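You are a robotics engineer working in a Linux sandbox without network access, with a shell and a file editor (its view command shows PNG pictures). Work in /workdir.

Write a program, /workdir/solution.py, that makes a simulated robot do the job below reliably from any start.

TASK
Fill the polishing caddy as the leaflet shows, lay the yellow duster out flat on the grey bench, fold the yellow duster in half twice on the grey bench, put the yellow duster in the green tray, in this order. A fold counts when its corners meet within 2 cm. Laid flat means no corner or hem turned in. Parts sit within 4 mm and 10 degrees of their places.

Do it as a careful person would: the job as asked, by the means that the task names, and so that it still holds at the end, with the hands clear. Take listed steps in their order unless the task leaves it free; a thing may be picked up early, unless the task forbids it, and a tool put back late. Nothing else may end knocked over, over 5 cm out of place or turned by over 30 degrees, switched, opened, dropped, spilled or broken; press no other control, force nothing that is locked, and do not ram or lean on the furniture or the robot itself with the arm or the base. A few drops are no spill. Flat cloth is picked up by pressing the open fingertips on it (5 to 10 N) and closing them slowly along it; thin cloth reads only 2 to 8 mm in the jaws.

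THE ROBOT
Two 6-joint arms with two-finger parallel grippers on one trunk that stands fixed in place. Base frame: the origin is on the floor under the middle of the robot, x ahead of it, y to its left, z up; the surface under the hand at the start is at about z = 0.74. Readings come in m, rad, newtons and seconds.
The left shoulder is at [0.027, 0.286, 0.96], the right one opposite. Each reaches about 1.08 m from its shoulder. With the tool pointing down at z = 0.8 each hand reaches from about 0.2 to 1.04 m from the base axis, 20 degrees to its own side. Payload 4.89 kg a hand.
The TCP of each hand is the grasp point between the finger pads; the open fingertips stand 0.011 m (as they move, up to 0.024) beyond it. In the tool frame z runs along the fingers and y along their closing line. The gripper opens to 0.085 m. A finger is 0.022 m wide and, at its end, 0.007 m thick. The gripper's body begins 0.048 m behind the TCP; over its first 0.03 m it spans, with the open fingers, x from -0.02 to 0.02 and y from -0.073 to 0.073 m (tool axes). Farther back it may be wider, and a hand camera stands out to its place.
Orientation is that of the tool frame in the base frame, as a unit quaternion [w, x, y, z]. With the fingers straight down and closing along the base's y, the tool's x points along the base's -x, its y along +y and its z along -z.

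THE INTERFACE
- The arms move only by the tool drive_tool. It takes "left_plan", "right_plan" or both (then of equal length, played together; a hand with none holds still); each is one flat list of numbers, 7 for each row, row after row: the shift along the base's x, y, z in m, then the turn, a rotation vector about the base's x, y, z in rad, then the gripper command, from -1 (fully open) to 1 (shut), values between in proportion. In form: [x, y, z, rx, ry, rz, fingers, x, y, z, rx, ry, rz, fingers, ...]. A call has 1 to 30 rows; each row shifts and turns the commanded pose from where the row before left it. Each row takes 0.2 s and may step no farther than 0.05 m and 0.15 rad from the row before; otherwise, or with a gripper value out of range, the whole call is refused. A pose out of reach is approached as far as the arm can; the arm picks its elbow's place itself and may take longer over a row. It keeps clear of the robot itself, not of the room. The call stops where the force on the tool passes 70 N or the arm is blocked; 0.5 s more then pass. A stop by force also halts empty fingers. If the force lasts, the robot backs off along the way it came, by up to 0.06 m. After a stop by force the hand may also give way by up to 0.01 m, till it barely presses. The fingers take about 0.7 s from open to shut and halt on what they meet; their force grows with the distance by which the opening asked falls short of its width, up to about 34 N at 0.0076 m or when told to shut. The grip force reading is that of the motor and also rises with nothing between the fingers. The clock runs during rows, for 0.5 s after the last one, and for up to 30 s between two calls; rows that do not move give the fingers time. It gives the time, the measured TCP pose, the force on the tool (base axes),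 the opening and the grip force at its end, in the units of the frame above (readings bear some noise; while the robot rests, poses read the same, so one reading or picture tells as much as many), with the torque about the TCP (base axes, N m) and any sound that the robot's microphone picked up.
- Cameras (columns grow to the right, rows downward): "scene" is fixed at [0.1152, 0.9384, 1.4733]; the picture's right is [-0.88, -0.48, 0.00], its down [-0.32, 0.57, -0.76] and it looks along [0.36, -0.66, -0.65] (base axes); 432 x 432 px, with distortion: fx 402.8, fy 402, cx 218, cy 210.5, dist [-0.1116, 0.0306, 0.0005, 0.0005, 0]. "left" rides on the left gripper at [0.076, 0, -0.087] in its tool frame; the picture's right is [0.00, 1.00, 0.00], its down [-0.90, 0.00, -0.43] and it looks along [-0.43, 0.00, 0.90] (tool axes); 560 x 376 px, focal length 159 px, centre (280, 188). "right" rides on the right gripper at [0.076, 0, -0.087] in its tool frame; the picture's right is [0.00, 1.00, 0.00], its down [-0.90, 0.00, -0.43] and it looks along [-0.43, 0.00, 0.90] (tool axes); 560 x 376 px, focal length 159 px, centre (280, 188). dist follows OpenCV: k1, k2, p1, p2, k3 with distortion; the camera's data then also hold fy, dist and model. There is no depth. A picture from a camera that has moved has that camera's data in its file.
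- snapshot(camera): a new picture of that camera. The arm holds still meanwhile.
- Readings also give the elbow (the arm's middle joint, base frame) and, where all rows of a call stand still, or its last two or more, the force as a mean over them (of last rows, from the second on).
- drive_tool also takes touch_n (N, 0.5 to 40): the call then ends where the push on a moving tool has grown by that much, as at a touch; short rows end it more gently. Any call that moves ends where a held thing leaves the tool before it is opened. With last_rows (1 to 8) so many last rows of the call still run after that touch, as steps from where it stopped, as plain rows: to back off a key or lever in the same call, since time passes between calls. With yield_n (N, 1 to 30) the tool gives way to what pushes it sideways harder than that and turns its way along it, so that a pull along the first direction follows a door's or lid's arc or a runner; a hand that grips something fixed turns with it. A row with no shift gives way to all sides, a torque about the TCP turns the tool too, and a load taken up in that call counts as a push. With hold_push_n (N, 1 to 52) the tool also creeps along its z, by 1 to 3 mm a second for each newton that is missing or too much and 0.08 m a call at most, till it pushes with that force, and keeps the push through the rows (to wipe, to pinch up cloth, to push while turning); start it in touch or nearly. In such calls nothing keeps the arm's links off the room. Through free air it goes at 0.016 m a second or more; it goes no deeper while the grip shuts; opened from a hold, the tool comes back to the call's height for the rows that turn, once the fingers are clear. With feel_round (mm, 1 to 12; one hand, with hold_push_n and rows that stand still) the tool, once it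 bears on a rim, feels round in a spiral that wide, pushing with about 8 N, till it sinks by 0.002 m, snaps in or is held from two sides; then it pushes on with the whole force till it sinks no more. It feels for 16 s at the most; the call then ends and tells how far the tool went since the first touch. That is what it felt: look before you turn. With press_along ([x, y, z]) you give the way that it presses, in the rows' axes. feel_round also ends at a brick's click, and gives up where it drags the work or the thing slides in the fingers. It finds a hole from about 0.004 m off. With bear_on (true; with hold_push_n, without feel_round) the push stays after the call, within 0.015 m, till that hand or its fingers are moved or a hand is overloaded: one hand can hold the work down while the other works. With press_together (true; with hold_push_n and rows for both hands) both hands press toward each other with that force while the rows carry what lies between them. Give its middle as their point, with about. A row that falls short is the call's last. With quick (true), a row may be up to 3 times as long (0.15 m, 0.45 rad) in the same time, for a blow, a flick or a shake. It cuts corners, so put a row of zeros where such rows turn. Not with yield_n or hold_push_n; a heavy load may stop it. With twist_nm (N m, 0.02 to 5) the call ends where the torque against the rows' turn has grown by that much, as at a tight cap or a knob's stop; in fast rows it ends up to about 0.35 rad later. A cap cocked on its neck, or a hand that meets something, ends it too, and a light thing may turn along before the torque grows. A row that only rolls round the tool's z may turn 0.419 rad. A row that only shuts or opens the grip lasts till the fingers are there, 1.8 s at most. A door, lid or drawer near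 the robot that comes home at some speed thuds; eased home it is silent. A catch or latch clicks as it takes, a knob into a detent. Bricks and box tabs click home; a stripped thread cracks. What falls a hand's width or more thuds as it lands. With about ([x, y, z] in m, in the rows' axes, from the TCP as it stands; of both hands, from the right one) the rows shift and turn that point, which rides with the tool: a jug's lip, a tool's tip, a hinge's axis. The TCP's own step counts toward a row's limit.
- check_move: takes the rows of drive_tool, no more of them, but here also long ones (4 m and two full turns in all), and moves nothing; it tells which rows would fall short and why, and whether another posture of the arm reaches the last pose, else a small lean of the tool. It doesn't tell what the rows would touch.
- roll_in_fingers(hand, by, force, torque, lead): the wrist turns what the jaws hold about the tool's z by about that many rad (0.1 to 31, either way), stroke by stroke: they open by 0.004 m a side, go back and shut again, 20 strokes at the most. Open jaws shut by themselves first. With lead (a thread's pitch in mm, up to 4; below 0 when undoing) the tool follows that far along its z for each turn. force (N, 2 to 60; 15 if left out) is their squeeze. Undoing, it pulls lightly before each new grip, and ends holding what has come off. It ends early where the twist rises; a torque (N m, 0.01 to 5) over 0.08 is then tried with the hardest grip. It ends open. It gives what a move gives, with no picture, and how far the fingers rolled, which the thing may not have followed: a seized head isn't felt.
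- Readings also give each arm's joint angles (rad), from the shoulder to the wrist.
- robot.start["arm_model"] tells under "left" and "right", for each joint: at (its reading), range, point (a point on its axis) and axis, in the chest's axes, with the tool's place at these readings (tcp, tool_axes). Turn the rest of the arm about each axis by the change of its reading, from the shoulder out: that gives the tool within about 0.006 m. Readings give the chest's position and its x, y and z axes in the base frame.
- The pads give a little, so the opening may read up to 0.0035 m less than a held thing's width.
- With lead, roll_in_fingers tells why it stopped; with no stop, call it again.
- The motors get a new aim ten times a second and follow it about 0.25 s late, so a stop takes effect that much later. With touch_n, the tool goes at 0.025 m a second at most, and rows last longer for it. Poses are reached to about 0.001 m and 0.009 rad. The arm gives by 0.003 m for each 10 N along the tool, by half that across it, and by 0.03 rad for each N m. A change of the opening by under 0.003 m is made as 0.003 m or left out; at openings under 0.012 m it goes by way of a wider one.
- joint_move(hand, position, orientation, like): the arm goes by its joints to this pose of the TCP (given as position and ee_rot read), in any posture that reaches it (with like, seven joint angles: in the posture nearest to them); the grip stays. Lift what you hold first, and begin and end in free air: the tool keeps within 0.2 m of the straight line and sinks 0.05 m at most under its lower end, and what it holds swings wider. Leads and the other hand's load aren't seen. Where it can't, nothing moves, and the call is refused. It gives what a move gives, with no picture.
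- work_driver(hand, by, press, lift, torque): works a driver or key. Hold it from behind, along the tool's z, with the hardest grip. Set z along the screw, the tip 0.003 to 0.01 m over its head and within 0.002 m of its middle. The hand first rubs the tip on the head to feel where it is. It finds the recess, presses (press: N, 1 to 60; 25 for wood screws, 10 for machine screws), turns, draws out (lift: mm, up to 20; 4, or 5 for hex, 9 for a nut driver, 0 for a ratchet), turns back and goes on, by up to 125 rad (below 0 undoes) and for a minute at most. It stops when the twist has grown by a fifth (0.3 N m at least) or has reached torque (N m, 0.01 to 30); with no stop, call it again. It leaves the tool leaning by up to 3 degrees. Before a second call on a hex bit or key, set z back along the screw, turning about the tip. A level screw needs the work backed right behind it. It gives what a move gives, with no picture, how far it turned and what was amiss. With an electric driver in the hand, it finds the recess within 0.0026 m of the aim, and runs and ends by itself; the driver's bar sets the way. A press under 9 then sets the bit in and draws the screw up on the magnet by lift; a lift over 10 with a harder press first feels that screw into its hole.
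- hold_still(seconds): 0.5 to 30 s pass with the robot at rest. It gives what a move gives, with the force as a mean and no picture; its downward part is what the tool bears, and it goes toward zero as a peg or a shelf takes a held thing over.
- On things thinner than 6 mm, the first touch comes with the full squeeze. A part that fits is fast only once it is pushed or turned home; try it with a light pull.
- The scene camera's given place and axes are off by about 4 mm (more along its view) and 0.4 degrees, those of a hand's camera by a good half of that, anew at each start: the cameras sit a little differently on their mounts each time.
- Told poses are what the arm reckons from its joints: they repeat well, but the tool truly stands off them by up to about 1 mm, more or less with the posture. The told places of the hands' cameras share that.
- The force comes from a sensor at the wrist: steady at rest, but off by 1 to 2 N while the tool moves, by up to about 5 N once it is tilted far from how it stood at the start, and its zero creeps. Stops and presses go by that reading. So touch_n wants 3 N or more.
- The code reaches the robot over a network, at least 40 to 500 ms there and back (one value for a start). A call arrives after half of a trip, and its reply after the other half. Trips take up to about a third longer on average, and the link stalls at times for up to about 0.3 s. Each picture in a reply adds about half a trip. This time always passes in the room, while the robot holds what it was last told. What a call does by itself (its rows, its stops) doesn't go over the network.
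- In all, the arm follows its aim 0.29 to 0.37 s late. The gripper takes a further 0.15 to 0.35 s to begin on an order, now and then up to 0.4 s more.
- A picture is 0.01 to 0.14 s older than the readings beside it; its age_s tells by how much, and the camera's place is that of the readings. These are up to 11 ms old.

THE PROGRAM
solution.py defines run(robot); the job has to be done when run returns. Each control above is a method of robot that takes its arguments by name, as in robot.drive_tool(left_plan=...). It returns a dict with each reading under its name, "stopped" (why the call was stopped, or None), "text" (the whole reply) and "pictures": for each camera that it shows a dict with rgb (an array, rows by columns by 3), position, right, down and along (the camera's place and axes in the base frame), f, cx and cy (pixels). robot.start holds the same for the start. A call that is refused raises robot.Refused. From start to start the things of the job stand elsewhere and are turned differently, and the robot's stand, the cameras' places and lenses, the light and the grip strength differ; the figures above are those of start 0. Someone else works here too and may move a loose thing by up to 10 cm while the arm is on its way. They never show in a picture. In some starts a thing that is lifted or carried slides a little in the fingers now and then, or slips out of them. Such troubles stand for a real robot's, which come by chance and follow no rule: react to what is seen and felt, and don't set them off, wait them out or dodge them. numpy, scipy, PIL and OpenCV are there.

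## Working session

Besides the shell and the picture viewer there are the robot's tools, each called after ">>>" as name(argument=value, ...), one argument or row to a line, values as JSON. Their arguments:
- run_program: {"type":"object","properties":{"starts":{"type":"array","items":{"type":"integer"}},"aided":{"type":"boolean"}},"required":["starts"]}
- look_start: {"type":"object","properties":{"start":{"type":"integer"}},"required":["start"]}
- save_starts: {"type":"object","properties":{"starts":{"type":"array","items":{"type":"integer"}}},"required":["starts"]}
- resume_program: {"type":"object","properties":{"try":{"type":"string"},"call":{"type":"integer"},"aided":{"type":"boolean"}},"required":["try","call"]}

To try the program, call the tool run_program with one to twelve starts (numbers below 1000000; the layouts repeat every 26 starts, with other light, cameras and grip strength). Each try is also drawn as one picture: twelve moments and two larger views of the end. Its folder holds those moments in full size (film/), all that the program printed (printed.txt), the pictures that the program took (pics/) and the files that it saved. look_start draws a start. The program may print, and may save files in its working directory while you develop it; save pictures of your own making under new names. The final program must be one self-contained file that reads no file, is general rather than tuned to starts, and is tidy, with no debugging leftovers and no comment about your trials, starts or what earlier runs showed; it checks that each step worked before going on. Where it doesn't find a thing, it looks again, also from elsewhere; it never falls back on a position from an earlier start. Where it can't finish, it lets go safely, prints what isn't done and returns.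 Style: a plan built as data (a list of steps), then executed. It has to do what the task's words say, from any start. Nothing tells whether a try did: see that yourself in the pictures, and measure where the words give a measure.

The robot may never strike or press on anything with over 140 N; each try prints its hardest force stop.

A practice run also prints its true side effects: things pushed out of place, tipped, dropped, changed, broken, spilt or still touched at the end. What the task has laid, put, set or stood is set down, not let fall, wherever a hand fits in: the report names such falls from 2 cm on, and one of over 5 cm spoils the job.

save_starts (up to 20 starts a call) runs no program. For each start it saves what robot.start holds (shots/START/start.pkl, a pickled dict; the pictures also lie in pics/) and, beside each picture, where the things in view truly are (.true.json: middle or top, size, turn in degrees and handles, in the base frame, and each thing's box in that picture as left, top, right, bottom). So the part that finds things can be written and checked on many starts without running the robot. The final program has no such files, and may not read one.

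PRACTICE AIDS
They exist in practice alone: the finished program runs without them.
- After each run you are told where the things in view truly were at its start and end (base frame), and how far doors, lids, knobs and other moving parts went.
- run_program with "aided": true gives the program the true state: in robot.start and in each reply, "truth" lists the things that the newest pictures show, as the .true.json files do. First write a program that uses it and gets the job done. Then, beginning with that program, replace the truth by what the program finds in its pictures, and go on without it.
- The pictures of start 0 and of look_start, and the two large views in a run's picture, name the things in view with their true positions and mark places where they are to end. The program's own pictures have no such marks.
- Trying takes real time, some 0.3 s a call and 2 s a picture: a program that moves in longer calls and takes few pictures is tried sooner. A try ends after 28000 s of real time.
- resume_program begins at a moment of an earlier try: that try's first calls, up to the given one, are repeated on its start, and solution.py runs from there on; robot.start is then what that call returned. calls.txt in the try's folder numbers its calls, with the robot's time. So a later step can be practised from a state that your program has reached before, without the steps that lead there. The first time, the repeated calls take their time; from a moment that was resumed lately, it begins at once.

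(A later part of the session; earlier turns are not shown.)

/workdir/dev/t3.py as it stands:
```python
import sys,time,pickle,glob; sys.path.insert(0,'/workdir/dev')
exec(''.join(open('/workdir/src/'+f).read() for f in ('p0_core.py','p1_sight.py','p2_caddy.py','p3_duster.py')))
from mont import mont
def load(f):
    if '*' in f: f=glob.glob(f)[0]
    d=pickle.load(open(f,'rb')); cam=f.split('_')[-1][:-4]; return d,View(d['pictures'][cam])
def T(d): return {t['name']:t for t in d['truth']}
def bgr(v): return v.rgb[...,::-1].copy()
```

```bash
cd /workdir; cat src/p3_duster.py
```

```text
SIDE = 0.318
CLOTH_Z = 0.742
SHUT_Z = 0.766
TRAY_SIDE = 0.23
TRAY_Z = 0.762
LEFTWARD = {"left": 1, "right": -1}
AHEAD, LEFT = np.eye(2)
FAR_CORNERS = {hand: AHEAD + LEFT * side for hand, side in LEFTWARD.items()}


def closing_along(way, usual=-0.95):
    """Fingers down and closing along a level direction, turned as near to the usual yaw as that allows."""
    return tool(usual + wrap(bearing(way) - math.pi / 2 - usual, math.pi))


def leaning(axes, way, lean):
    """The same axes with the wrist leaning toward a level direction."""
    return turn(np.cross(UP, at(way, 0)), lean) @ axes


def by_fingertips(xy, z, way, lean):
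    """The pose of a shut hand that closes along a level direction and leans that way, with its fingertips here."""
    axes = leaning(closing_along(way), way, lean)
    return at(xy, z) - axes[:, 2] * tip_reach(0), axes


class Outline:
    """The duster as seen from above: its edge, a point every millimetre, and the rectangle round it."""

    def __init__(self, grid, mask):
        contour = max(cv2.findContours(mask, cv2.RETR_EXTERNAL, cv2.CHAIN_APPROX_NONE)[0], key=cv2.contourArea)
        edge = ndimage.gaussian_filter1d(grid.place(contour[:, 0, ::-1]), 1.5, axis=0, mode="wrap")
        run = np.r_[0, np.linalg.norm(np.diff(edge, axis=0), axis=1).cumsum()]
        self.edge = np.array([np.interp(np.arange(0, run[-1], 0.001), run, values) for values in edge.T]).T
        self.share = cv2.contourArea(contour) * grid.cell ** 2 / SIDE ** 2
        inside = ndimage.distance_transform_edt(cv2.drawContours(np.zeros_like(mask), [contour], 0, 1, -1))
        self.core = grid.place(np.unravel_index(inside.argmax(), inside.shape))
        centre, size, degrees = cv2.minAreaRect(np.float32(self.edge * 1000))
        yaw = wrap(math.radians(degrees), math.pi / 2)
        swapped = round((math.radians(degrees) - yaw) / (math.pi / 2)) % 2
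        self.box = Box(np.array(centre) / 1000, yaw, np.array(size[::-1] if swapped else size) / 1000)

    def tip(self, way, reach=40):
        """The point that stands out most in a direction, and the two directions in which the edge leaves it."""
        index = np.argmax(self.edge @ way)
        arms = [unit(self.edge[(index + step) % len(self.edge)] - self.edge[index]) for step in (-reach, reach)]
        return self.edge[index], *sorted(arms, key=lambda arm: arm @ (way + 0.4 * AHEAD))

    def far_corners(self, share=0.33, lengths=(0.22, 0.36), level=0.8, bulge=0.06):
        """The two corners ahead, if the duster lies open this far, with its edge this straight between them."""
        tips = {h: self.tip(FAR_CORNERS[h])[0] for h in HANDS}
        chord = tips["left"] - tips["right"]
        beyond = ((self.edge - tips["left"]) @ heading(bearing(chord) - math.pi / 2)).max()
        if (self.share > share and lengths[0] < np.linalg.norm(chord) < lengths[1] and unit(chord)[1] > level
                and beyond < bulge and min(tip[0] for tip in tips.values()) > self.edge[:, 0].min() + 0.1):
            return tips

    def far_hem(self):
        return self.far_corners(0.57, (0.24, 0.34), 0.88, 0.022)

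    def fits(self, size, short, long, blunt):
        """Whether it is a rectangle of this size, within the given slack for its sides and its corners."""
        gaps = np.linalg.norm(self.edge - self.box.corners()[:, None], axis=-1).min(1)
        excess = self.box.size - size
        return bool(np.all((excess > -np.array(short)) & (excess < long)) and gaps.max() < blunt)

    def is_open(self, blunt=0.028):
        return self.fits(SIDE, 0.01, 0.012, blunt)

    def is_halved(self):
        return self.fits((SIDE / 2, SIDE), 0.008, (0.009, 0.012), 0.014)

    def is_quartered(self, slack=0.0):
        return self.fits(SIDE / 2, 0.01, np.array((0.015, 0.01)) + slack, 0.016 + slack)


class DusterWork:
    """Lays the duster flat between the board and the tray, folds it and puts it in the tray."""

    def __init__(self, arms, layout):
        self.arms, self.layout = arms, layout
        self.origin = self.tray = self.tray_home = None

    def spot(self, ahead, left):
        """A place on the bench, from the middle of the working space's front edge."""
        return self.origin + (ahead, left)

    def stand_by(self, hand):
        """Takes a hand up and out to its own side; aside first if the other arm is over it."""
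        arms = self.arms
        arms.rise(hand, 0.95)
        if arms.place(hand)[2] < 0.94:
            arms.go(hand, (arms.place(hand) + at(0.12 * LEFT * LEFTWARD[hand], 0),))
            arms.rise(hand, 0.95)
        arms.go(hand, (at(self.spot(0.05, 0.4 * LEFTWARD[hand]), 1.0), DOWN, FULL_GAP))

    def find_tray(self):
        """The rim of the tray."""
        arms = self.arms
        arms.rise("left", 0.95)
        for aside in (0.6, 0.75, 0.45):
            spot = self.layout.board.centre + (-0.02, aside)
            for z, reach, yaws in ((1.05, 0.35, np.arange(-45, 45, 3.0)), (1.0, 0.2, np.arange(-45, 45, 0.75))):
                view = arms.look_down_on("left", spot, z, gap=FULL_GAP)
                grid = Grid(spot - reach, spot + reach, reach / 180)
                green = view.sample(view.match("green"), grid.points(TRAY_Z))
                tray, fit = find_box(grid, green, (TRAY_SIDE, TRAY_SIDE), np.radians(yaws))
                spot = tray.centre
                if fit < 0.25:
                    break
            else:
                self.tray = tray
                return tray
        raise Trouble("the tray was not found")

    def slide_tray(self, tray, goal):
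        """Slides the tray over the bench by its near wall."""
        arms = self.arms
        wall = (0.0015 - TRAY_SIDE / 2, 0)
        z = TRAY_Z - 0.011 + tip_reach(0)
        arms.move("left", (at(tray.place(wall), 0.9), tool(tray.yaw - math.pi / 2), 0.022), (at(tray.place(wall), z + 0.02),))
        arms.go("left", (at(tray.place(wall), z),), touch_n=4)
        arms.go("left", (None, None, 0.0), (None,))
        held = arms.gap("left") > 0.0008 and arms.place("left")[2] < z + 0.004
        if held:
            steps = [Box(tray.centre + share * (goal.centre - tray.centre), tray.yaw + share * (goal.yaw - tray.yaw), tray.size)
                     for share in (0.25, 0.5, 0.75, 1)]
            arms.go("left", *[(at(box.place(wall), z), tool(box.yaw - math.pi / 2)) for box in steps], step=0.02, spin=0.08)
        arms.open("left", gap=0.022)
        arms.rise("left", 0.95)
        return held

    def find_space(self):
        """Finds the bench's front edge beside the board, where the working space begins."""
        corners = self.layout.board.corners()
        self.origin = spot = np.array([corners[:, 0].min(), corners[:, 1].max() + 0.185])
        self.stand_by("right")
        self.arms.rise("left", 0.95)
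        view = self.arms.look_down_on("left", spot, 1.0, gap=FULL_GAP)
        grid = Grid(spot - (0.14, 0.17), spot + (0.1, 0.17), 0.001)
        beyond = view.sample(view.match("floor") - view.match("bench"), grid.points(BENCH_Z)).mean(1).cumsum()
        if beyond.max() < 5:
            raise Trouble("the bench's edge was not found")
        self.origin = np.array([grid.xy[beyond.argmax(), 0, 0], spot[1]])

    def make_room(self):
        """Slides the tray aside where the working space is too narrow for the flat duster."""
        self.find_space()
        for _ in range(5):
            tray = self.find_tray()
            if tray.corners()[:, 1].min() > self.origin[1] + 0.21:
                return
            if self.slide_tray(tray, Box(self.spot(0.15, 0.24 + TRAY_SIDE / 2), 0, tray.size)):
                self.tray_home = self.tray_home or tray
        raise Trouble("there is no room for the duster")

    def return_tray(self):
        for _ in range(5):
            if self.tray_home is None:
                return
            tray = self.find_tray()
            if np.linalg.norm(tray.corners() - self.tray_home.corners(), axis=1).max() < 0.015:
                self.tray_home = None
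            else:
                self.slide_tray(tray, self.tray_home)
        raise Trouble("the tray is not back in its place")

    def outline_in(self, view, low, high):
        grid = Grid(np.maximum(low, self.spot(0.002, -9)), high, 0.001)
        mask = np.uint8(view.sample(view.match("duster"), grid.points(CLOTH_Z)) > 0.5)
        return Outline(grid, mask) if mask.sum() > 2000 else None

    def outline(self, hand="left", places=((0.135, 0, 1.03), (0.17, 0.3, 1.1), (0.17, -0.2, 1.1))):
        """The duster from above, looked for from each place in turn."""
        self.arms.rise(hand, 0.95)
        for ahead, left, z in places:
            view = self.arms.look_down_on(hand, self.spot(ahead, left), z, gap=FULL_GAP)
            shape = self.outline_in(view, self.spot(0, left - 0.42), self.spot(ahead + 0.24, left + 0.42))
            if shape and (abs(shape.core[1] - view.place[1]) < 0.22 or len(places) == 1):
                return shape
        raise Trouble("the duster was not found")

    def pinch(self, spots, gap):
        """Presses the open fingertips on the cloth and shuts them along it; spots hold a place and axes for each hand."""
        arms = self.arms
        arms.travel({h: [(at(xy, 0.88), axes, gap), (at(xy, 0.756 + tip_reach(gap)),)] for h, (xy, axes) in spots.items()})
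        arms.follow({h: [(at(xy, BENCH_Z + 0.005),)] for h, (xy, _) in spots.items()}, touch_n=4)
        closing = [(None, None, opening) for opening in np.linspace(gap, 0, math.ceil(gap / 0.015) + 1)]
        arms.follow({h: [(None,), (None,), *closing, (None,)] for h in spots}, hold_push_n=7)
        return self.tighten(*spots)

    def tighten(self, *hands):
        """Lifts the shut fingers a little; those that halted on the loose cloth with little force are shut anew."""
        arms = self.arms
        eased = {h: 0.004 * (arms.state[h + "_grasp_force"] < 16) for h in hands}
        arms.follow({h: [(arms.place(h) + 0.003 * UP,), (arms.place(h) + 0.005 * UP, None, eased[h]),
                         (arms.place(h) + 0.003 * UP, None, 0.0), (None,), (None,), (arms.place(h) + 0.014 * UP,), (None,)]
                     for h in hands})
        return self.holds(*hands)

    def holds(self, *hands):
        return all(self.arms.asked[h] == 0 and self.arms.gap(h) > 0.0012 for h in hands)

    def carry(self, paths):
        self.arms.travel(paths, step=0.03)
        if not self.holds(*paths):
            raise Trouble("the duster slipped out of the fingers")

    def release(self, *hands, gap=0.04):
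        """Opens the fingers and draws them straight back."""
        arms = self.arms
        arms.open(*hands, gap=gap)
        back = {h: arms.place(h) - 0.04 * arms.axes(h)[:, 2] for h in hands}
        arms.follow({h: [(back[h],), (at(back[h], 0.9), tool(yaw_of(arms.axes(h))))] for h in hands}, step=0.03)

    def leave(self, *hands, gap=0.04):
        """Lets go, clears the view and gives the duster's outline."""
        self.release(*hands, gap=gap)
        self.stand_by("right")
        return self.outline()

    def let_go(self):
        """Lays the duster down well within the bench if a hand still has it, and raises both hands."""
        arms = self.arms
        holding = [h for h in HANDS if self.holds(h)]
        for hand in HANDS:
            if hand not in holding:
                arms.open(hand, gap=0.04)
                self.stand_by(hand)
        if holding:
            middle = np.mean([arms.place(h)[:2] for h in holding], axis=0)
            spots = ((middle, 0.98), (self.spot(0.22, 0), 1.05), (self.spot(0.2, 0), 0.9), (self.spot(0.13, 0), 0.79))
            arms.follow({h: [(at(arms.place(h)[:2] - middle + xy, z),) for xy, z in spots] for h in holding}, step=0.03)
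            self.release(*holding)
        for hand in holding:
            self.stand_by(hand)

    def hanging_length(self, yaw):
        """Turns the left hand, and gives how far the duster then seems to hang from it in the right hand's picture."""
        self.carry({"left": [(None, tool(yaw))] + [(None,)] * 3})
        view = self.arms.look("right")
        aside, depth = np.meshgrid(np.arange(-0.14, 0.14, 0.002), np.arange(0.1, 0.5, 0.002))
        points = self.arms.place("left") + np.dstack([aside, 0 * aside, -depth])
        yellow = view.sample(view.match("duster in shade"), points) > 0.8
        labels, count = ndimage.label(yellow)
        if not count:
            raise Trouble("the duster does not hang from the hand")
        return depth[labels == np.bincount(labels[yellow]).argmax()].max() - tip_reach(0)

    def trail(self):
        """Draws the duster out to the left from the left hand, its lowest corner turned to the rear so that it lies free."""
        arms, start = self.arms, self.spot(0.15, -0.1)
        self.carry({"left": [(at(arms.place("left"), 1.05),), (at(start, 1.24),)]})
        arms.move("right", (at(start, 1.02) + (-0.06, -0.3, 0), tool(math.pi / 2, 1.1)))
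        seeming, yaw = max((self.hanging_length(yaw), yaw) for yaw in np.linspace(-2.5, 2.5, 5))
        length = seeming - 0.02
        run = np.clip(length - 0.05, 0.05, 0.2)
        profile = ((0, 0.06), (0, 0.025), (0, 0.025), (0.1, -0.03), (0.1 + run, -0.03 - 0.9 * run))
        self.carry({"left": [(at(start + LEFT * left, SHUT_Z + length + rise), tool(yaw)) for left, rise in profile]})
        return length

    def make_way(self, hand, spot):
        """Where the other hand waits with its corner near the spot that this hand goes to, it leans away."""
        arms, other = self.arms, "left" if hand == "right" else "right"
        if not self.holds(other):
            return
        tips = arms.fingertips(other)
        away, aside = tips[:2] - spot, heading(bearing(spot - SHOULDERS[hand]) - LEFTWARD[hand] * math.pi / 2)
        if np.linalg.norm(away) < 0.11 or away @ aside < 0.09:
            raise Trouble("the other hand is in the way")
        if np.linalg.norm(away) < 0.18:
            axes = leaning(tool(yaw_of(arms.axes(other))), away, 0.6)
            self.carry({other: [(tips + 0.006 * UP - axes[:, 2] * tip_reach(0), axes)]})

    def take_tips(self, ways):
        """Pinches, with each hand named, the corner that lies farthest in its direction."""
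        for gap, inset, least in ((0.04, 0.006, 0.0017), (0.05, 0.012, 0.0017), (0.065, 0.016, 0.0)):
            shape = self.outline() if "left" in ways else self.outline("right", [(0.135, -0.14, 0.98)])
            spots = {}
            for hand, way in ways.items():
                tip, along, across = shape.tip(way)
                inward = unit(across - along * (across @ along))
                width = (gap / 2 + inset) * math.tan(min(math.acos(np.clip(along @ across, -1, 1)), 1.3))
                spot = tip + along * (gap / 2 + inset) + inward * min(0.008 + inset, width / 2)
                spots[hand] = spot, closing_along(along, -0.95 * LEFTWARD[hand])
                self.make_way(hand, spot)
            if self.pinch(spots, gap) and min(self.arms.gap(h) for h in ways) > least:
                return
            self.release(*ways)
            if len(ways) > 1:
                self.stand_by("right")
        raise Trouble("the corner could not be pinched")

    def take_ends(self, shape):
        """Takes the corner that stands out most in the left hand, and the one that then trails last in the right."""
        level = (shape.edge[:, 0] > self.origin[0] + 0.03) & (np.abs(self.tray.outside(shape.edge) - 0.02) > 0.04)
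        way = unit(max([shape.core + 0.001 * AHEAD, *shape.edge[level]] - shape.core, key=np.linalg.norm))
        for _ in range(3):
            self.take_tips({"left": way})
            if self.trail() > 0.25:
                self.take_tips({"right": -LEFT})
                return
            self.release("left")
            self.stand_by("right")
            way = -LEFT
        raise Trouble("no corner came free")

    def spread(self, end, depth=None):
        """Lifts the duster in both hands, draws it taut and lays it on the bench toward the robot."""
        arms = self.arms
        yaws = {h: math.pi / 2 * (1 if h == "right" and yaw_of(arms.axes(h)) > -0.8 else -1) for h in HANDS}

        def abreast(span, *steps):
            splay = np.interp(span, (0.11, 0.2), (0.55, 0.2))
            return {h: [(at(self.spot(ahead, 0) + heading(angle) * LEFTWARD[h] * span / 2, z),
                         leaning(leaning(tool(yaws[h]), heading(angle) * LEFTWARD[h], splay), -AHEAD, 1.3 * max(ahead, 0)))
                        for ahead, z, angle in steps] for h in HANDS}

        apart, level = arms.place("left") - arms.place("right"), math.pi / 2
        self.carry(abreast(np.linalg.norm(apart) - 0.008, (0.16, 0.93, bearing(apart)),
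                           (0.18, 1.0, (bearing(apart) + level) / 2), (0.2, 1.09, level)))
        arms.follow(abreast(0.43, (0.2, 1.09, level)), touch_n=3.5)
        span = np.linalg.norm(arms.place("left") - arms.place("right")) - 0.008
        top = SHUT_Z + 0.015 + (depth or min(0.305, SIDE ** 2 / (span + 0.05) - 0.01))
        profile = ((0.2, 1.09), (0.31, 1.09), (0.31, top), (0.31, top), (0.21, top - 0.055),
                   (end, max(0.775, top - 0.265 + end)), (end, 0.775))
        self.carry(abreast(span, *((ahead, z, level) for ahead, z in profile)))
        return span

    def hem_spots(self, hem, inward, sideways):
        """A spot inside each corner of the far hem, and the direction from that hem into the cloth."""
        along = unit(hem["left"] - hem["right"])
        into = np.array([-along[1], along[0]])
        return {h: hem[h] + into * inward - along * LEFTWARD[h] * sideways for h in HANDS}, into

    def shake_out(self, hem):
        """Lays the duster down by its far corners, which then unfold over the bench's edge, and wipes it back up."""
        arms = self.arms
        spots, into = self.hem_spots(hem, 0.028, 0.014)
        if not self.pinch({h: (spots[h], closing_along(into, -math.pi / 2)) for h in HANDS}, 0.045):
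            raise Trouble("the corners could not be pinched")
        self.spread(-0.03, SIDE - 0.048)
        hem = self.leave(*HANDS, gap=0.045).far_hem()
        if hem:
            spots, _ = self.hem_spots(hem, 0.022, 0.03)
            span = np.linalg.norm(spots["left"] - spots["right"])
            arms.travel({h: [(at(spots[h], 0.88), DOWN, 0.03), (at(spots[h], 0.772),)] for h in HANDS})
            arms.follow({h: [(at(spots[h], 0.755),)] for h in HANDS}, touch_n=3)
            ends = {h: at(self.spot(SIDE - 0.01, LEFTWARD[h] * span / 2), arms.place(h)[2]) for h in HANDS}
            arms.follow({h: [(None,), (None,), (ends[h],)] for h in HANDS}, step=0.015, hold_push_n=4)
            self.release(*HANDS, gap=0.03)
            self.stand_by("right")

    def lay_flat(self):
        """Passes the duster from corner to corner until a whole hem lies free, and then shakes it out."""
        passed_on = False
        for _ in range(12):
            shape = self.outline()
            if self.holds("right") and (passed_on or shape.far_corners()):
                shape = self.leave("right")
            if shape.is_open():
                return
            if shape.far_hem():
                self.shake_out(shape.far_hem())
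                continue
            passed_on = self.holds("right")
            if passed_on:
                self.take_tips({"left": AHEAD - 0.1 * LEFT})
            elif shape.far_corners():
                self.take_tips(FAR_CORNERS)
            else:
                self.take_ends(shape)
            self.spread(0.06)
            self.release("left")
        raise Trouble("the duster does not lie flat")

    def is_sharp(self, corner, inward):
        """Whether a corner of the square shows from close above as a sharp one."""
        view = self.arms.look_down_on("left", corner, 0.88, -math.pi / 2, FULL_GAP)
        near = self.outline_in(view, corner - 0.07, corner + 0.07)
        return bool(near) and np.dot(*near.tip(-inward, 15)[1:]) > -0.4

    def stroke(self, edge, inward):
        """Strokes a curled edge outward with the shut fingers and presses it down."""
        arms, z = self.arms, BENCH_Z + 0.007 + tip_reach(0)
        arms.move("left", (at(edge + 0.055 * inward, 0.88), DOWN, 0.0), (at(edge + 0.055 * inward, z),))
        arms.go("left", (at(edge + 0.014 * inward, z),), step=0.015)
        arms.go("left", (at(edge + 0.014 * inward, z - 0.012),), touch_n=4)
        arms.rise("left", 0.88)

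    def stretch(self, edge, inward):
        """Presses the fingers on the cloth and opens them, so that one holds it while the other wipes over a curled edge."""
        arms, start = self.arms, edge + 0.048 * inward
        arms.move("left", (at(start, 0.88), closing_along(inward), 0.0), (at(start, 0.762 + tip_reach(0)),))
        arms.go("left", (at(start, 0.755),), touch_n=3)
        z = arms.place("left")[2]
        wipe = [(at(start - inward * gap / 2, z), None, gap) for gap in np.arange(0.008, 0.05, 0.008)]
        arms.go("left", (None,), (None,), *wipe, (None,), (None,), hold_push_n=7)
        arms.rise("left", 0.88)

    def flatten(self, corner, inward):
        """Works on a corner until it is sharp; False if it stays curled."""
        for remedy in (self.stroke, self.stretch):
            if self.is_sharp(corner, inward):
                return True
            remedy(corner, inward)
        return self.is_sharp(corner, inward)

    def smooth_corners(self):
        """Flattens every corner; shaking the duster out anew turns it over, and brings one that is tucked under on top."""
        for last in (False, False, False, True):
            box = self.outline().box
            sharp = all(self.flatten(corner, unit(box.centre - corner)) for corner in box.corners())
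            shape = self.outline()
            if sharp and shape.is_open(0.016):
                return
            if shape.far_hem() and not last:
                self.shake_out(shape.far_hem())
            self.lay_flat()
        raise Trouble("a corner stays turned in")

    def fold_once(self):
        """Pinches the middle of both side hems, lifts till both halves hang together, and draws them down at a low slope."""
        shape = self.outline()
        if not shape.is_open():
            raise Trouble("the duster does not lie flat")
        box, gap = shape.box, 0.045
        half = box.size[1] / 2 - 0.014
        spots = {h: box.place((0, LEFTWARD[h] * half)) for h in HANDS}
        starts = {h: self.spot(0.305, LEFTWARD[h] * (half - 0.002)) for h in HANDS}
        if not self.pinch({h: (spots[h], closing_along(box.axes[0])) for h in HANDS}, gap):
            raise Trouble("the duster could not be pinched")
        touch = CLOTH_Z + SIDE / 2 + 0.008
        profile = [(0, touch + 0.018, 0.2)] * 4 + [(0.05, touch - 0.024, 0.2), (0.12, touch - 0.034, 0.3),
                                                   (0.22, 0.785, 0.6), (0.245, 0.773, 0.6)]
        self.carry({h: [(at(spots[h], 0.86),), (at((spots[h] + starts[h]) / 2, touch + 0.02),)]
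                    + [(at(starts[h] - AHEAD * run, z), leaning(closing_along(AHEAD), -AHEAD, lean)) for run, z, lean in profile]
                    for h in HANDS})
        if not self.leave(*HANDS, gap=0.022).is_halved():
            raise Trouble("the first fold is not even")

    def scoop(self, box, lean, depth, gap=0.045):
        """Slides the lower finger of the leaning left hand under the duster's left edge, and shuts the hand."""
        arms = self.arms
        axes = leaning(closing_along(box.axes[1]), box.axes[1], lean)
        toe = axes[:, 2] * tip_reach(gap) - axes[:, 1] * np.sign(axes[2, 1]) * (gap / 2 + 0.007)
        before, under = (box.place((0.002, box.size[1] / 2 + beyond)) for beyond in (0.012, -depth))
        arms.move("left", (at(before, 0.85) - toe, axes, gap), (at(before, BENCH_Z + 0.01) - toe,))
        arms.go("left", (at(before, BENCH_Z - 0.01) - toe,), touch_n=3)
        arms.go("left", (at(under - toe[:2], arms.place("left")[2] - 0.0005),), step=0.012)
        arms.go("left", (None, None, 0.0), (None,))
        if self.tighten("left"):
            return True
        self.release("left")
        return False

    def lead(self, box, profile):
        """Takes the left fingertips along a rectangle's middle; each point is (way to the left, height, lean)."""
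        self.carry({"left": [by_fingertips(box.place((0.002, left)), z, box.axes[1], lean) for left, z, lean in profile]})

    def turn_end_over(self, box):
        """Lays the gripped left end on the right one; where a layer has stayed behind, lays it back and gives False."""
        held = box.local(self.arms.fingertips("left"))[1]
        self.lead(box, [(0.095, 0.805, 0.3), (0.064, 0.856, 0.0)])
        view = self.arms.look("left")
        corner = Grid((0.052, 0.125), (0.07, 0.148), 0.002)
        behind = np.dstack([box.place(corner.xy), np.full(corner.shape, CLOTH_Z)])
        whole = view.sample(view.match("duster in shade"), behind).mean() < 0.3
        self.lead(box, [(0.001, 0.867, -0.3), (-0.052, 0.848, -0.6), (0.016 - held, 0.808, -0.8), (-0.012 - held, 0.76, -0.8)]
                  if whole else [(0.095, 0.805, 0.3), (held, 0.752, 0.6)])
        self.release("left", gap=0.022)
        return whole

    def fold_again(self):
        """Takes both layers by the middle of the left end and turns that end over."""
        for lean, depth in ((0.4, 0.012), (0.55, 0.018), (0.3, 0.01), (0.45, 0.016)):
            shape = self.outline()
            if not shape.is_halved():
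                raise Trouble("the first fold has not held")
            if self.scoop(shape.box, lean, depth) and self.turn_end_over(shape.box):
                if not self.outline().is_quartered():
                    raise Trouble("the second fold is not even")
                return
        raise Trouble("both layers could not be gripped")

    def put_in_tray(self):
        """Takes the duster by its last fold and draws it over the rim, so low that its layers stay on each other."""
        tray = self.find_tray()
        if not any(self.scoop(self.outline().box, 0.9, depth) for depth in (0.018, 0.022, 0.014)):
            raise Trouble("the folded duster could not be gripped")
        self.lead(tray, [(-0.19, 0.79, 0.6), (-0.11, 0.84, 0.3), (-0.03, 0.84, 0.2), (0.005, 0.815, 0.2),
                         (0.035, 0.785, 0.2), (0.06, 0.757, 0.2)])
        self.release("left", gap=0.022)
        self.check_tray()

    def check_tray(self):
        tray = self.find_tray()
        shape = self.outline_in(self.arms.look("left"), tray.centre - 0.25, tray.centre + 0.25)
        if not shape or tray.outside(shape.edge).max() > 0:
            raise Trouble("the duster is not in the tray")
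        if not shape.is_quartered(0.004):
            raise Trouble("the duster has not stayed folded")
```

```bash
cd /workdir; cat src/p4_plan.py; cat dev/exp33.py; cat dev/mk.sh dev/mkfull.sh dev/mkfinal.sh; cat dev/run_full.py
```

```text
Step = collections.namedtuple("Step", "name action recover needs again")
LEAFLET_ORDER = (WOOL, TIN, CREAM, RED, BRUSH, OIL, POLISH)
TRIES = 7
PATIENCE = 2400


def plan(caddy, duster):
    """The job. Each step checks its own result, and names the step it needs and the one to go back to if it fails."""
    find, check, room, back = "find the caddy", "check the caddy", "make room on the bench", "slide the tray back"
    flat, once, twice = "lay the duster flat", "fold the duster once", "fold the duster a second time"
    tray = "put the duster in the tray"
    return [
        Step(find, caddy.find_caddy, caddy.raise_hands, None, find),
        *(Step(f"put the {part.name} in the caddy", functools.partial(caddy.fill, part),
               functools.partial(caddy.let_go, part), find, None) for part in LEAFLET_ORDER),
        Step(check, caddy.check, caddy.raise_hands, find, None),
        Step(room, duster.make_room, duster.let_go, find, room),
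        Step(flat, duster.lay_flat, duster.let_go, room, room),
        Step("smooth the duster's corners", duster.smooth_corners, duster.let_go, flat, None),
        Step(once, duster.fold_once, duster.let_go, flat, room),
        Step(twice, duster.fold_again, duster.let_go, once, room),
        Step(tray, duster.put_in_tray, duster.let_go, twice, room),
        Step(back, duster.return_tray, duster.let_go, find, back),
        Step("check the duster in the tray", duster.check_tray, duster.let_go, tray, room),
        Step("take the hands away", caddy.raise_hands, caddy.raise_hands, None, None),
    ]


def attempt(name, action):
    """Whether an action came to its end; says why if it did not."""
    try:
        action()
    except (Trouble, ValueError, IndexError) as trouble:
        print(f"{name}: {trouble}")
        return False
    return True


def run(robot):
    arms = Arms(robot)
    caddy = CaddyWork(arms)
    steps = plan(caddy, DusterWork(arms, caddy.layout))
    names = [step.name for step in steps]
    done, failures, index = set(), collections.Counter(), 0
    while index < len(steps):
        step = steps[index]
        index += 1
        if step.needs and step.needs not in done:
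            continue
        if attempt(step.name, step.action):
            done.add(step.name)
            continue
        attempt("letting go", step.recover)
        failures[step.name] += 1
        if step.again and failures[step.name] < TRIES and arms.state["time"] < PATIENCE:
            index = names.index(step.again)
            done -= set(names[index:])
    undone = [name for name in names if name not in done]
    print("Not done: " + "; ".join(undone) + "." if undone else "The job is done.")
def run(robot):
    robot=Spy(robot); a=resumed(robot); d=DusterWork(a,None); h='left'
    d.origin=np.array([0.445,0.097])
    for lean,gap in ((0.3,0.085),(0.55,0.06),(0.9,0.045)):
        box=d.outline().box; w=box.axes[1]; o0=own(robot); print('--',lean,gap,mm(box.centre),mm(box.size))
        axes=leaning(closing_along(w),w,lean)
        toe=axes[:,2]*tip_reach(gap)-axes[:,1]*np.sign(axes[2,1])*(gap/2+0.007)
        P=lambda b: box.place((0.002,box.size[1]/2+b))
        a.move(h,(at(P(0.012),0.85)-toe,axes,gap),(at(P(0.012),BENCH_Z+0.01)-toe,))
        a.go(h,(at(P(0.012),BENCH_Z-0.01)-toe,),touch_n=3); z=a.place(h)[2]-0.0005
        for b in (0.0,-0.012,-0.024):
            a.go(h,(at(P(b)-toe[:2],z),),step=0.012); robot.snapshot(camera='left'); print(b,mm(own(robot)-o0),robot.thing('yellow duster')['top_z'])
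        if lean<0.8:
            a.go(h,(at(P(0.012)-toe[:2],z),),step=0.012); a.rise(h,0.9); a.go(h,(None,DOWN))
    a.go(h,(None,None,0.0),(None,)); rel(robot,a,'shut','left'); d.tighten(h); rel(robot,a,'tight','left')
    tray=Box((0.655,0.464),math.radians(-2),(0.23,0.23))
    for part in ([(-0.19, 0.79, 0.6)],[(-0.11, 0.84, 0.3), (-0.03, 0.84, 0.2)],[(0.005, 0.815, 0.2),(0.035, 0.785, 0.2), (0.06, 0.757, 0.2)]):
        d.lead(tray,part); rel(robot,a,'led','left')
    d.release(h,gap=0.022); a.look_down_on(h,tray.centre,1.0); rel(robot,a,'end','left')
#!/bin/bash
cd /workdir; cat src/p0_core.py src/p1_sight.py src/p2_caddy.py $(ls src/p3_*.py 2>/dev/null) dev/devlog.py dev/cl2.py dev/$1.py > solution.py && python -c "import solution"
#!/bin/bash
cd /workdir; cat src/p0_core.py src/p1_sight.py src/p2_caddy.py src/p3_duster.py src/p4_plan.py dev/devlog.py dev/cl2.py dev/${1:-run_full}.py > solution.py && python -c "import solution"
#!/bin/bash
cd /workdir; cat src/p0_core.py src/p1_sight.py src/p2_caddy.py src/p3_duster.py src/p4_plan.py > solution.py && python -c "import solution" && wc -l solution.py
CAP=4300
def traced(robot,cls,names):
    for n in names:
        def w(f,n=n):
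            def g(self,*a,**k):
                if _time.time()-robot.t0>CAP: raise RuntimeError('dev cap')
                if cls is DusterWork: robot.cloth=True
                robot.note('>',n,*[x.name if isinstance(x,Part) else (x.part.name,x.centre.round(3).tolist(),x.axis.round(2).tolist(),round(float(x.fit),2)) for x in a if isinstance(x,(Part,Pose))])
                try: r=f(self,*a,**k)
                except (Trouble,ValueError,IndexError) as t:
                    robot.note('!!',n,type(t).__name__ if not isinstance(t,Trouble) else '',t)
                    if n in BRIEF: brief(robot,n+' FAILED')
                    raise
                if isinstance(r,Outline):
                    robot.note('<',n,'box',r.box.centre,round(r.box.yaw,3),r.box.size,'share',round(r.share,3),'gaps',mm(np.linalg.norm(r.edge - r.box.corners()[:, None], axis=-1).min(1)),'hem',bool(r.far_hem()),'broad',bool(r.far_corners()))
                elif n=='find_tray':
                    t=robot.thing('green tray'); robot.note('<',n,r.centre,round(math.degrees(r.yaw),1),'true',t and (t['centre'],(t['yaw']+45)%90-45))
                elif isinstance(r,Pose): robot.note('<',n,r.centre.round(3).tolist(),round(float(r.fit),2))
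                elif r is not None: robot.note('<',n,r,*([robot.rd[h+'_finger_gap'] for h in HANDS] if n in('pinch','scoop') else []))
                if n=='find_space': robot.note('origin',self.origin)
                if n in BRIEF: brief(robot,n)
                if n=='check': print('caddy t',round(robot.rd['time']),'real',round(_time.time()-robot.t0))
                return r
            g.__name__=n; return g
        setattr(cls,n,w(getattr(cls,n)))
BRIEF=('smooth_corners','fold_once','fold_again','put_in_tray')
def brief(robot,tag):
    d=robot.thing('yellow duster')
    if d:
        o=np.array(d['own_corners']); D=sorted(round(1000*np.linalg.norm(o[i]-o[j])) for i in range(4) for j in range(i))
        print(tag,'t',round(robot.rd['time']),D[:2] if D[2]>200 and D[0]<200 else D[-1] if D[-1]<200 else D[:4]); robot.note('=',tag,d['lies_open'],d['top_z'],D,mm(o-o.mean(0)))
_run=run
def run(robot):
    robot=Spy(robot); robot.cloth=False
    traced(robot,CaddyWork,['advance','shift','examine','take','insert','is_seated','let_go','check'])
    traced(robot,DusterWork,['find_space','find_tray','slide_tray','outline','outline_in','pinch','let_go','hanging_length','trail','take_tips','take_ends','spread','shake_out','is_sharp','stroke','stretch','lay_flat','smooth_corners','fold_once','fold_again','scoop','turn_end_over','put_in_tray','check_tray'])
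    try: _run(robot)
    except RuntimeError as e: print('CAP',e)
    print('end t',round(robot.rd['time']),'real',round(_time.time()-robot.t0))
```

```bash
cd /workdir; cat dev/devlog.py dev/cl2.py; cat dev/vq.py dev/vh.py; ls runs | tail -30
```

```text
# ---------------------------------------------------------------- dev only
import json as _json, time as _time, pickle as _pickle
class Spy:
    """Logs calls, and keeps pictures with their truth."""
    def __init__(s, robot):
        s.r = robot; s.start = robot.start; s.Refused = robot.Refused; s.n = 0; s.t0 = _time.time(); s.last = s.rd = robot.start; s.k = 0
        s.log = open('log.txt', 'w')
    def __getattr__(s, name):
        f = getattr(s.r, name)
        def call(**kw):
            r = f(**kw); s.n += 1
            if name == 'check_move': return r
            s.last = r
            if 'time' in r: s.rd = r
            o = {k: (len(v) // 7 if k.endswith('_plan') else v) for k, v in kw.items()}
            hs = [h for h in ('left', 'right') if h + '_plan' in kw or kw.get('hand') == h]
            line = f"#{s.n} t={r.get('time','')} real={_time.time()-s.t0:.0f} {name} {o} " + ' '.join(f"{h}:p={r[h+'_position']} F={r[h+'_wrist_force']} gap={r[h+'_finger_gap']} gf={r[h+'_grasp_force']}" for h in hs)
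            if r.get('stopped'): line += ' STOP ' + r['stopped'][:110]
            extra = [l for l in r['text'].split('\n') if not l.startswith(('left', 'right', 'chest', 'time', 'taken', 'stopped in'))]
            if extra: line += ' TEXT ' + ' | '.join(extra)[:300]
            if name == 'snapshot':
                s.k += 1
                _pickle.dump({**s.rd, **r}, open(f'snap{s.k:03d}_{kw["camera"]}.pkl', 'wb'))
                line += f' snap{s.k:03d}'
                d = s.thing('yellow duster')
                if d and s.cloth: line += f" open={d['lies_open']} top={d['top_z']} own={d['own_corners']}"
            s.log.write(line + '\n'); s.log.flush()
            return r
        return call
    cloth = True
    def thing(s, name):
        for t in s.last.get('truth') or []:
            if t['name'] == name: return t
    def note(s, *a):
        s.log.write('   ' + ' '.join(str(np.round(x, 4).tolist()) if isinstance(x, (np.ndarray, float)) else str(x) for x in a) + '\n'); s.log.flush()
import os
RUN=int(os.path.basename(os.getcwd())[:3]) if os.path.basename(os.getcwd())[:3].isdigit() else 0
def own(robot): return np.array(robot.thing('yellow duster')['own_corners'])
def resumed(robot):
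    a=Arms.__new__(Arms); a.robot=robot; a.state=robot.hold_still(seconds=0.5); a.asked={h:(0.0 if a.gap(h)<0.012 else a.gap(h)) for h in HANDS}; a.mount={h:np.zeros(6) for h in HANDS}; return a
def must(ok):
    if not ok: raise RuntimeError('stopped')
def spread_of(o): return round(1000*max(np.linalg.norm(p-q) for p in o for q in o))
def mm(x): return (np.array(x)*1000).round().astype(int).tolist()
def pinchV(a,spots,gap,push,rows=2):
    must(a.follow({h:[(at(q,0.82),R,gap),(at(q,0.754+tip_reach(gap)),)] for h,(q,R) in spots.items()}))
    a.follow({h:[(at(q,0.745),)] for h,(q,R) in spots.items()},touch_n=4)
    a.follow({h:[(None,),(None,),(None,)] for h in spots},hold_push_n=push)
    tq=[a.state[h+'_torque'] for h in spots]
    a.follow({h:[(None,)]+[(None,None,gap*(1-(k+1)/rows)) for k in range(rows)]+[(None,)] for h in spots},hold_push_n=push)
    return tq
def rel(robot,a,tag,cam='scene',hand='left'):
    robot.snapshot(camera=cam); o=own(robot); t=robot.thing('yellow duster')
    z=np.argsort(o[:,2]); 
    print(tag,'xy',spread_of(o[:,:2]),'3d',spread_of(o),'shift',mm(o[:2,:2].mean(0)-o[2:,:2].mean(0)),mm(o-o.mean(0)),'tcp',mm(o.mean(0)-a.place(hand)),'top',t['top_z'],'gap',a.gap(hand)); return o
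def scoop3(a,d,edge,way,lean,gap,depth,usual=-0.95,dz=-0.0005):
    axes = leaning(closing_along(way,usual), way, lean)
    toe = axes[:, 2] * tip_reach(gap) - axes[:, 1] * np.sign(axes[2, 1]) * (gap / 2 + 0.007)
    before, under = edge+way*0.012, edge-way*depth
    a.move("left", (at(before, 0.85) - toe, axes, gap), (at(before, BENCH_Z + 0.01) - toe,))
    a.go("left", (at(before, BENCH_Z - 0.01) - toe,), touch_n=3); f0=a.state['left_wrist_force']
    a.go("left", (at(under - toe[:2], a.place("left")[2] + dz),), step=0.012); print('F',f0,a.state['left_wrist_force'],mm(a.place('left')+toe))
    a.go("left", (None, None, 0.0), (None,))
    d.tighten('left')
def tips(a,h='left'): return a.place(h)+a.axes(h)[:,2]*tip_reach(0)
def tipped(xy,z,way,lean):
    ax=leaning(closing_along(way),way,lean); return (at(xy,z)-ax[:,2]*tip_reach(0),ax)
exec(open('/workdir/dev/t3.py').read())
# usage: vq.py cols size run:k,k ...   contrast-stretched views of the duster
cols=int(sys.argv[1]); size=float(sys.argv[2]); px=1600//cols; ims=[];lab=[]
for a in sys.argv[3:]:
    r,ks=a.split(':'); run=glob.glob('runs/'+r)[0]
    for k in ks.split(','):
        d,v=load(f'{run}/snap{int(k):03d}*'); t=T(d)['yellow duster']; c=np.array(t['centre'][:2])
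        g=Grid(c-size/2,c+size/2,size/(px-1)); p=v.project(g.points(0.752)).astype(np.float32)
        im=cv2.remap(bgr(v),p[...,0],p[...,1],cv2.INTER_CUBIC); m=v.sample(v.match('duster'),g.points(0.752))>0.5
        G=im[...,1].astype(float); med=np.median(G[m]); e=np.clip(150+(G/med-1)*450,0,255).astype(np.uint8)
        im=np.where(m[...,None],np.dstack([e//2,e,e]),im)
        for i,o in enumerate(t['own_corners']):
            q=g.index(v.on_plane(v.project(o),0.752))[::-1].round().astype(int); cv2.circle(im,tuple(q.tolist()),3,[(0,0,255),(255,0,0),(255,0,255),(0,160,0)][i],-1)
        ims.append(im[::-1,::-1].copy()[:px,:px]); lab.append(run[5:8]+'_'+run.split('start')[1]+':'+k)
mont(ims,'view/a.png',cols,1,lab)
exec(open('/workdir/dev/t3.py').read())
# usage: vh.py cols run:k,k  raw hand-camera crops round the fingertips
cols=int(sys.argv[1]); ims=[];lab=[]
for a in sys.argv[2:]:
    r,ks=a.split(':'); run=glob.glob('runs/'+r)[0]
    for k in ks.split(','):
        d,v=load(f'{run}/snap{int(k):03d}*'); im=bgr(v)[90:290,160:400]
        w=1680//cols; ims.append(cv2.resize(im,(w,w*200//240),interpolation=cv2.INTER_CUBIC)); lab.append(run[5:8]+':'+k)
mont(ims,'view/a.png',cols,1,lab)
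054_start11
055_start11
056_start11
057_start11
058_start11
059_start11
060_start11
061_start11
062_start11
063_start11
064_start11
065_start26
065_start32
065_start35
065_start37
065_start39
065_start41
065_start43
065_start45
065_start47
065_start48
065_start49
065_start51
066_start11
067_start11
068_start11
069_start11
070_start11
071_start11
072_start11
```

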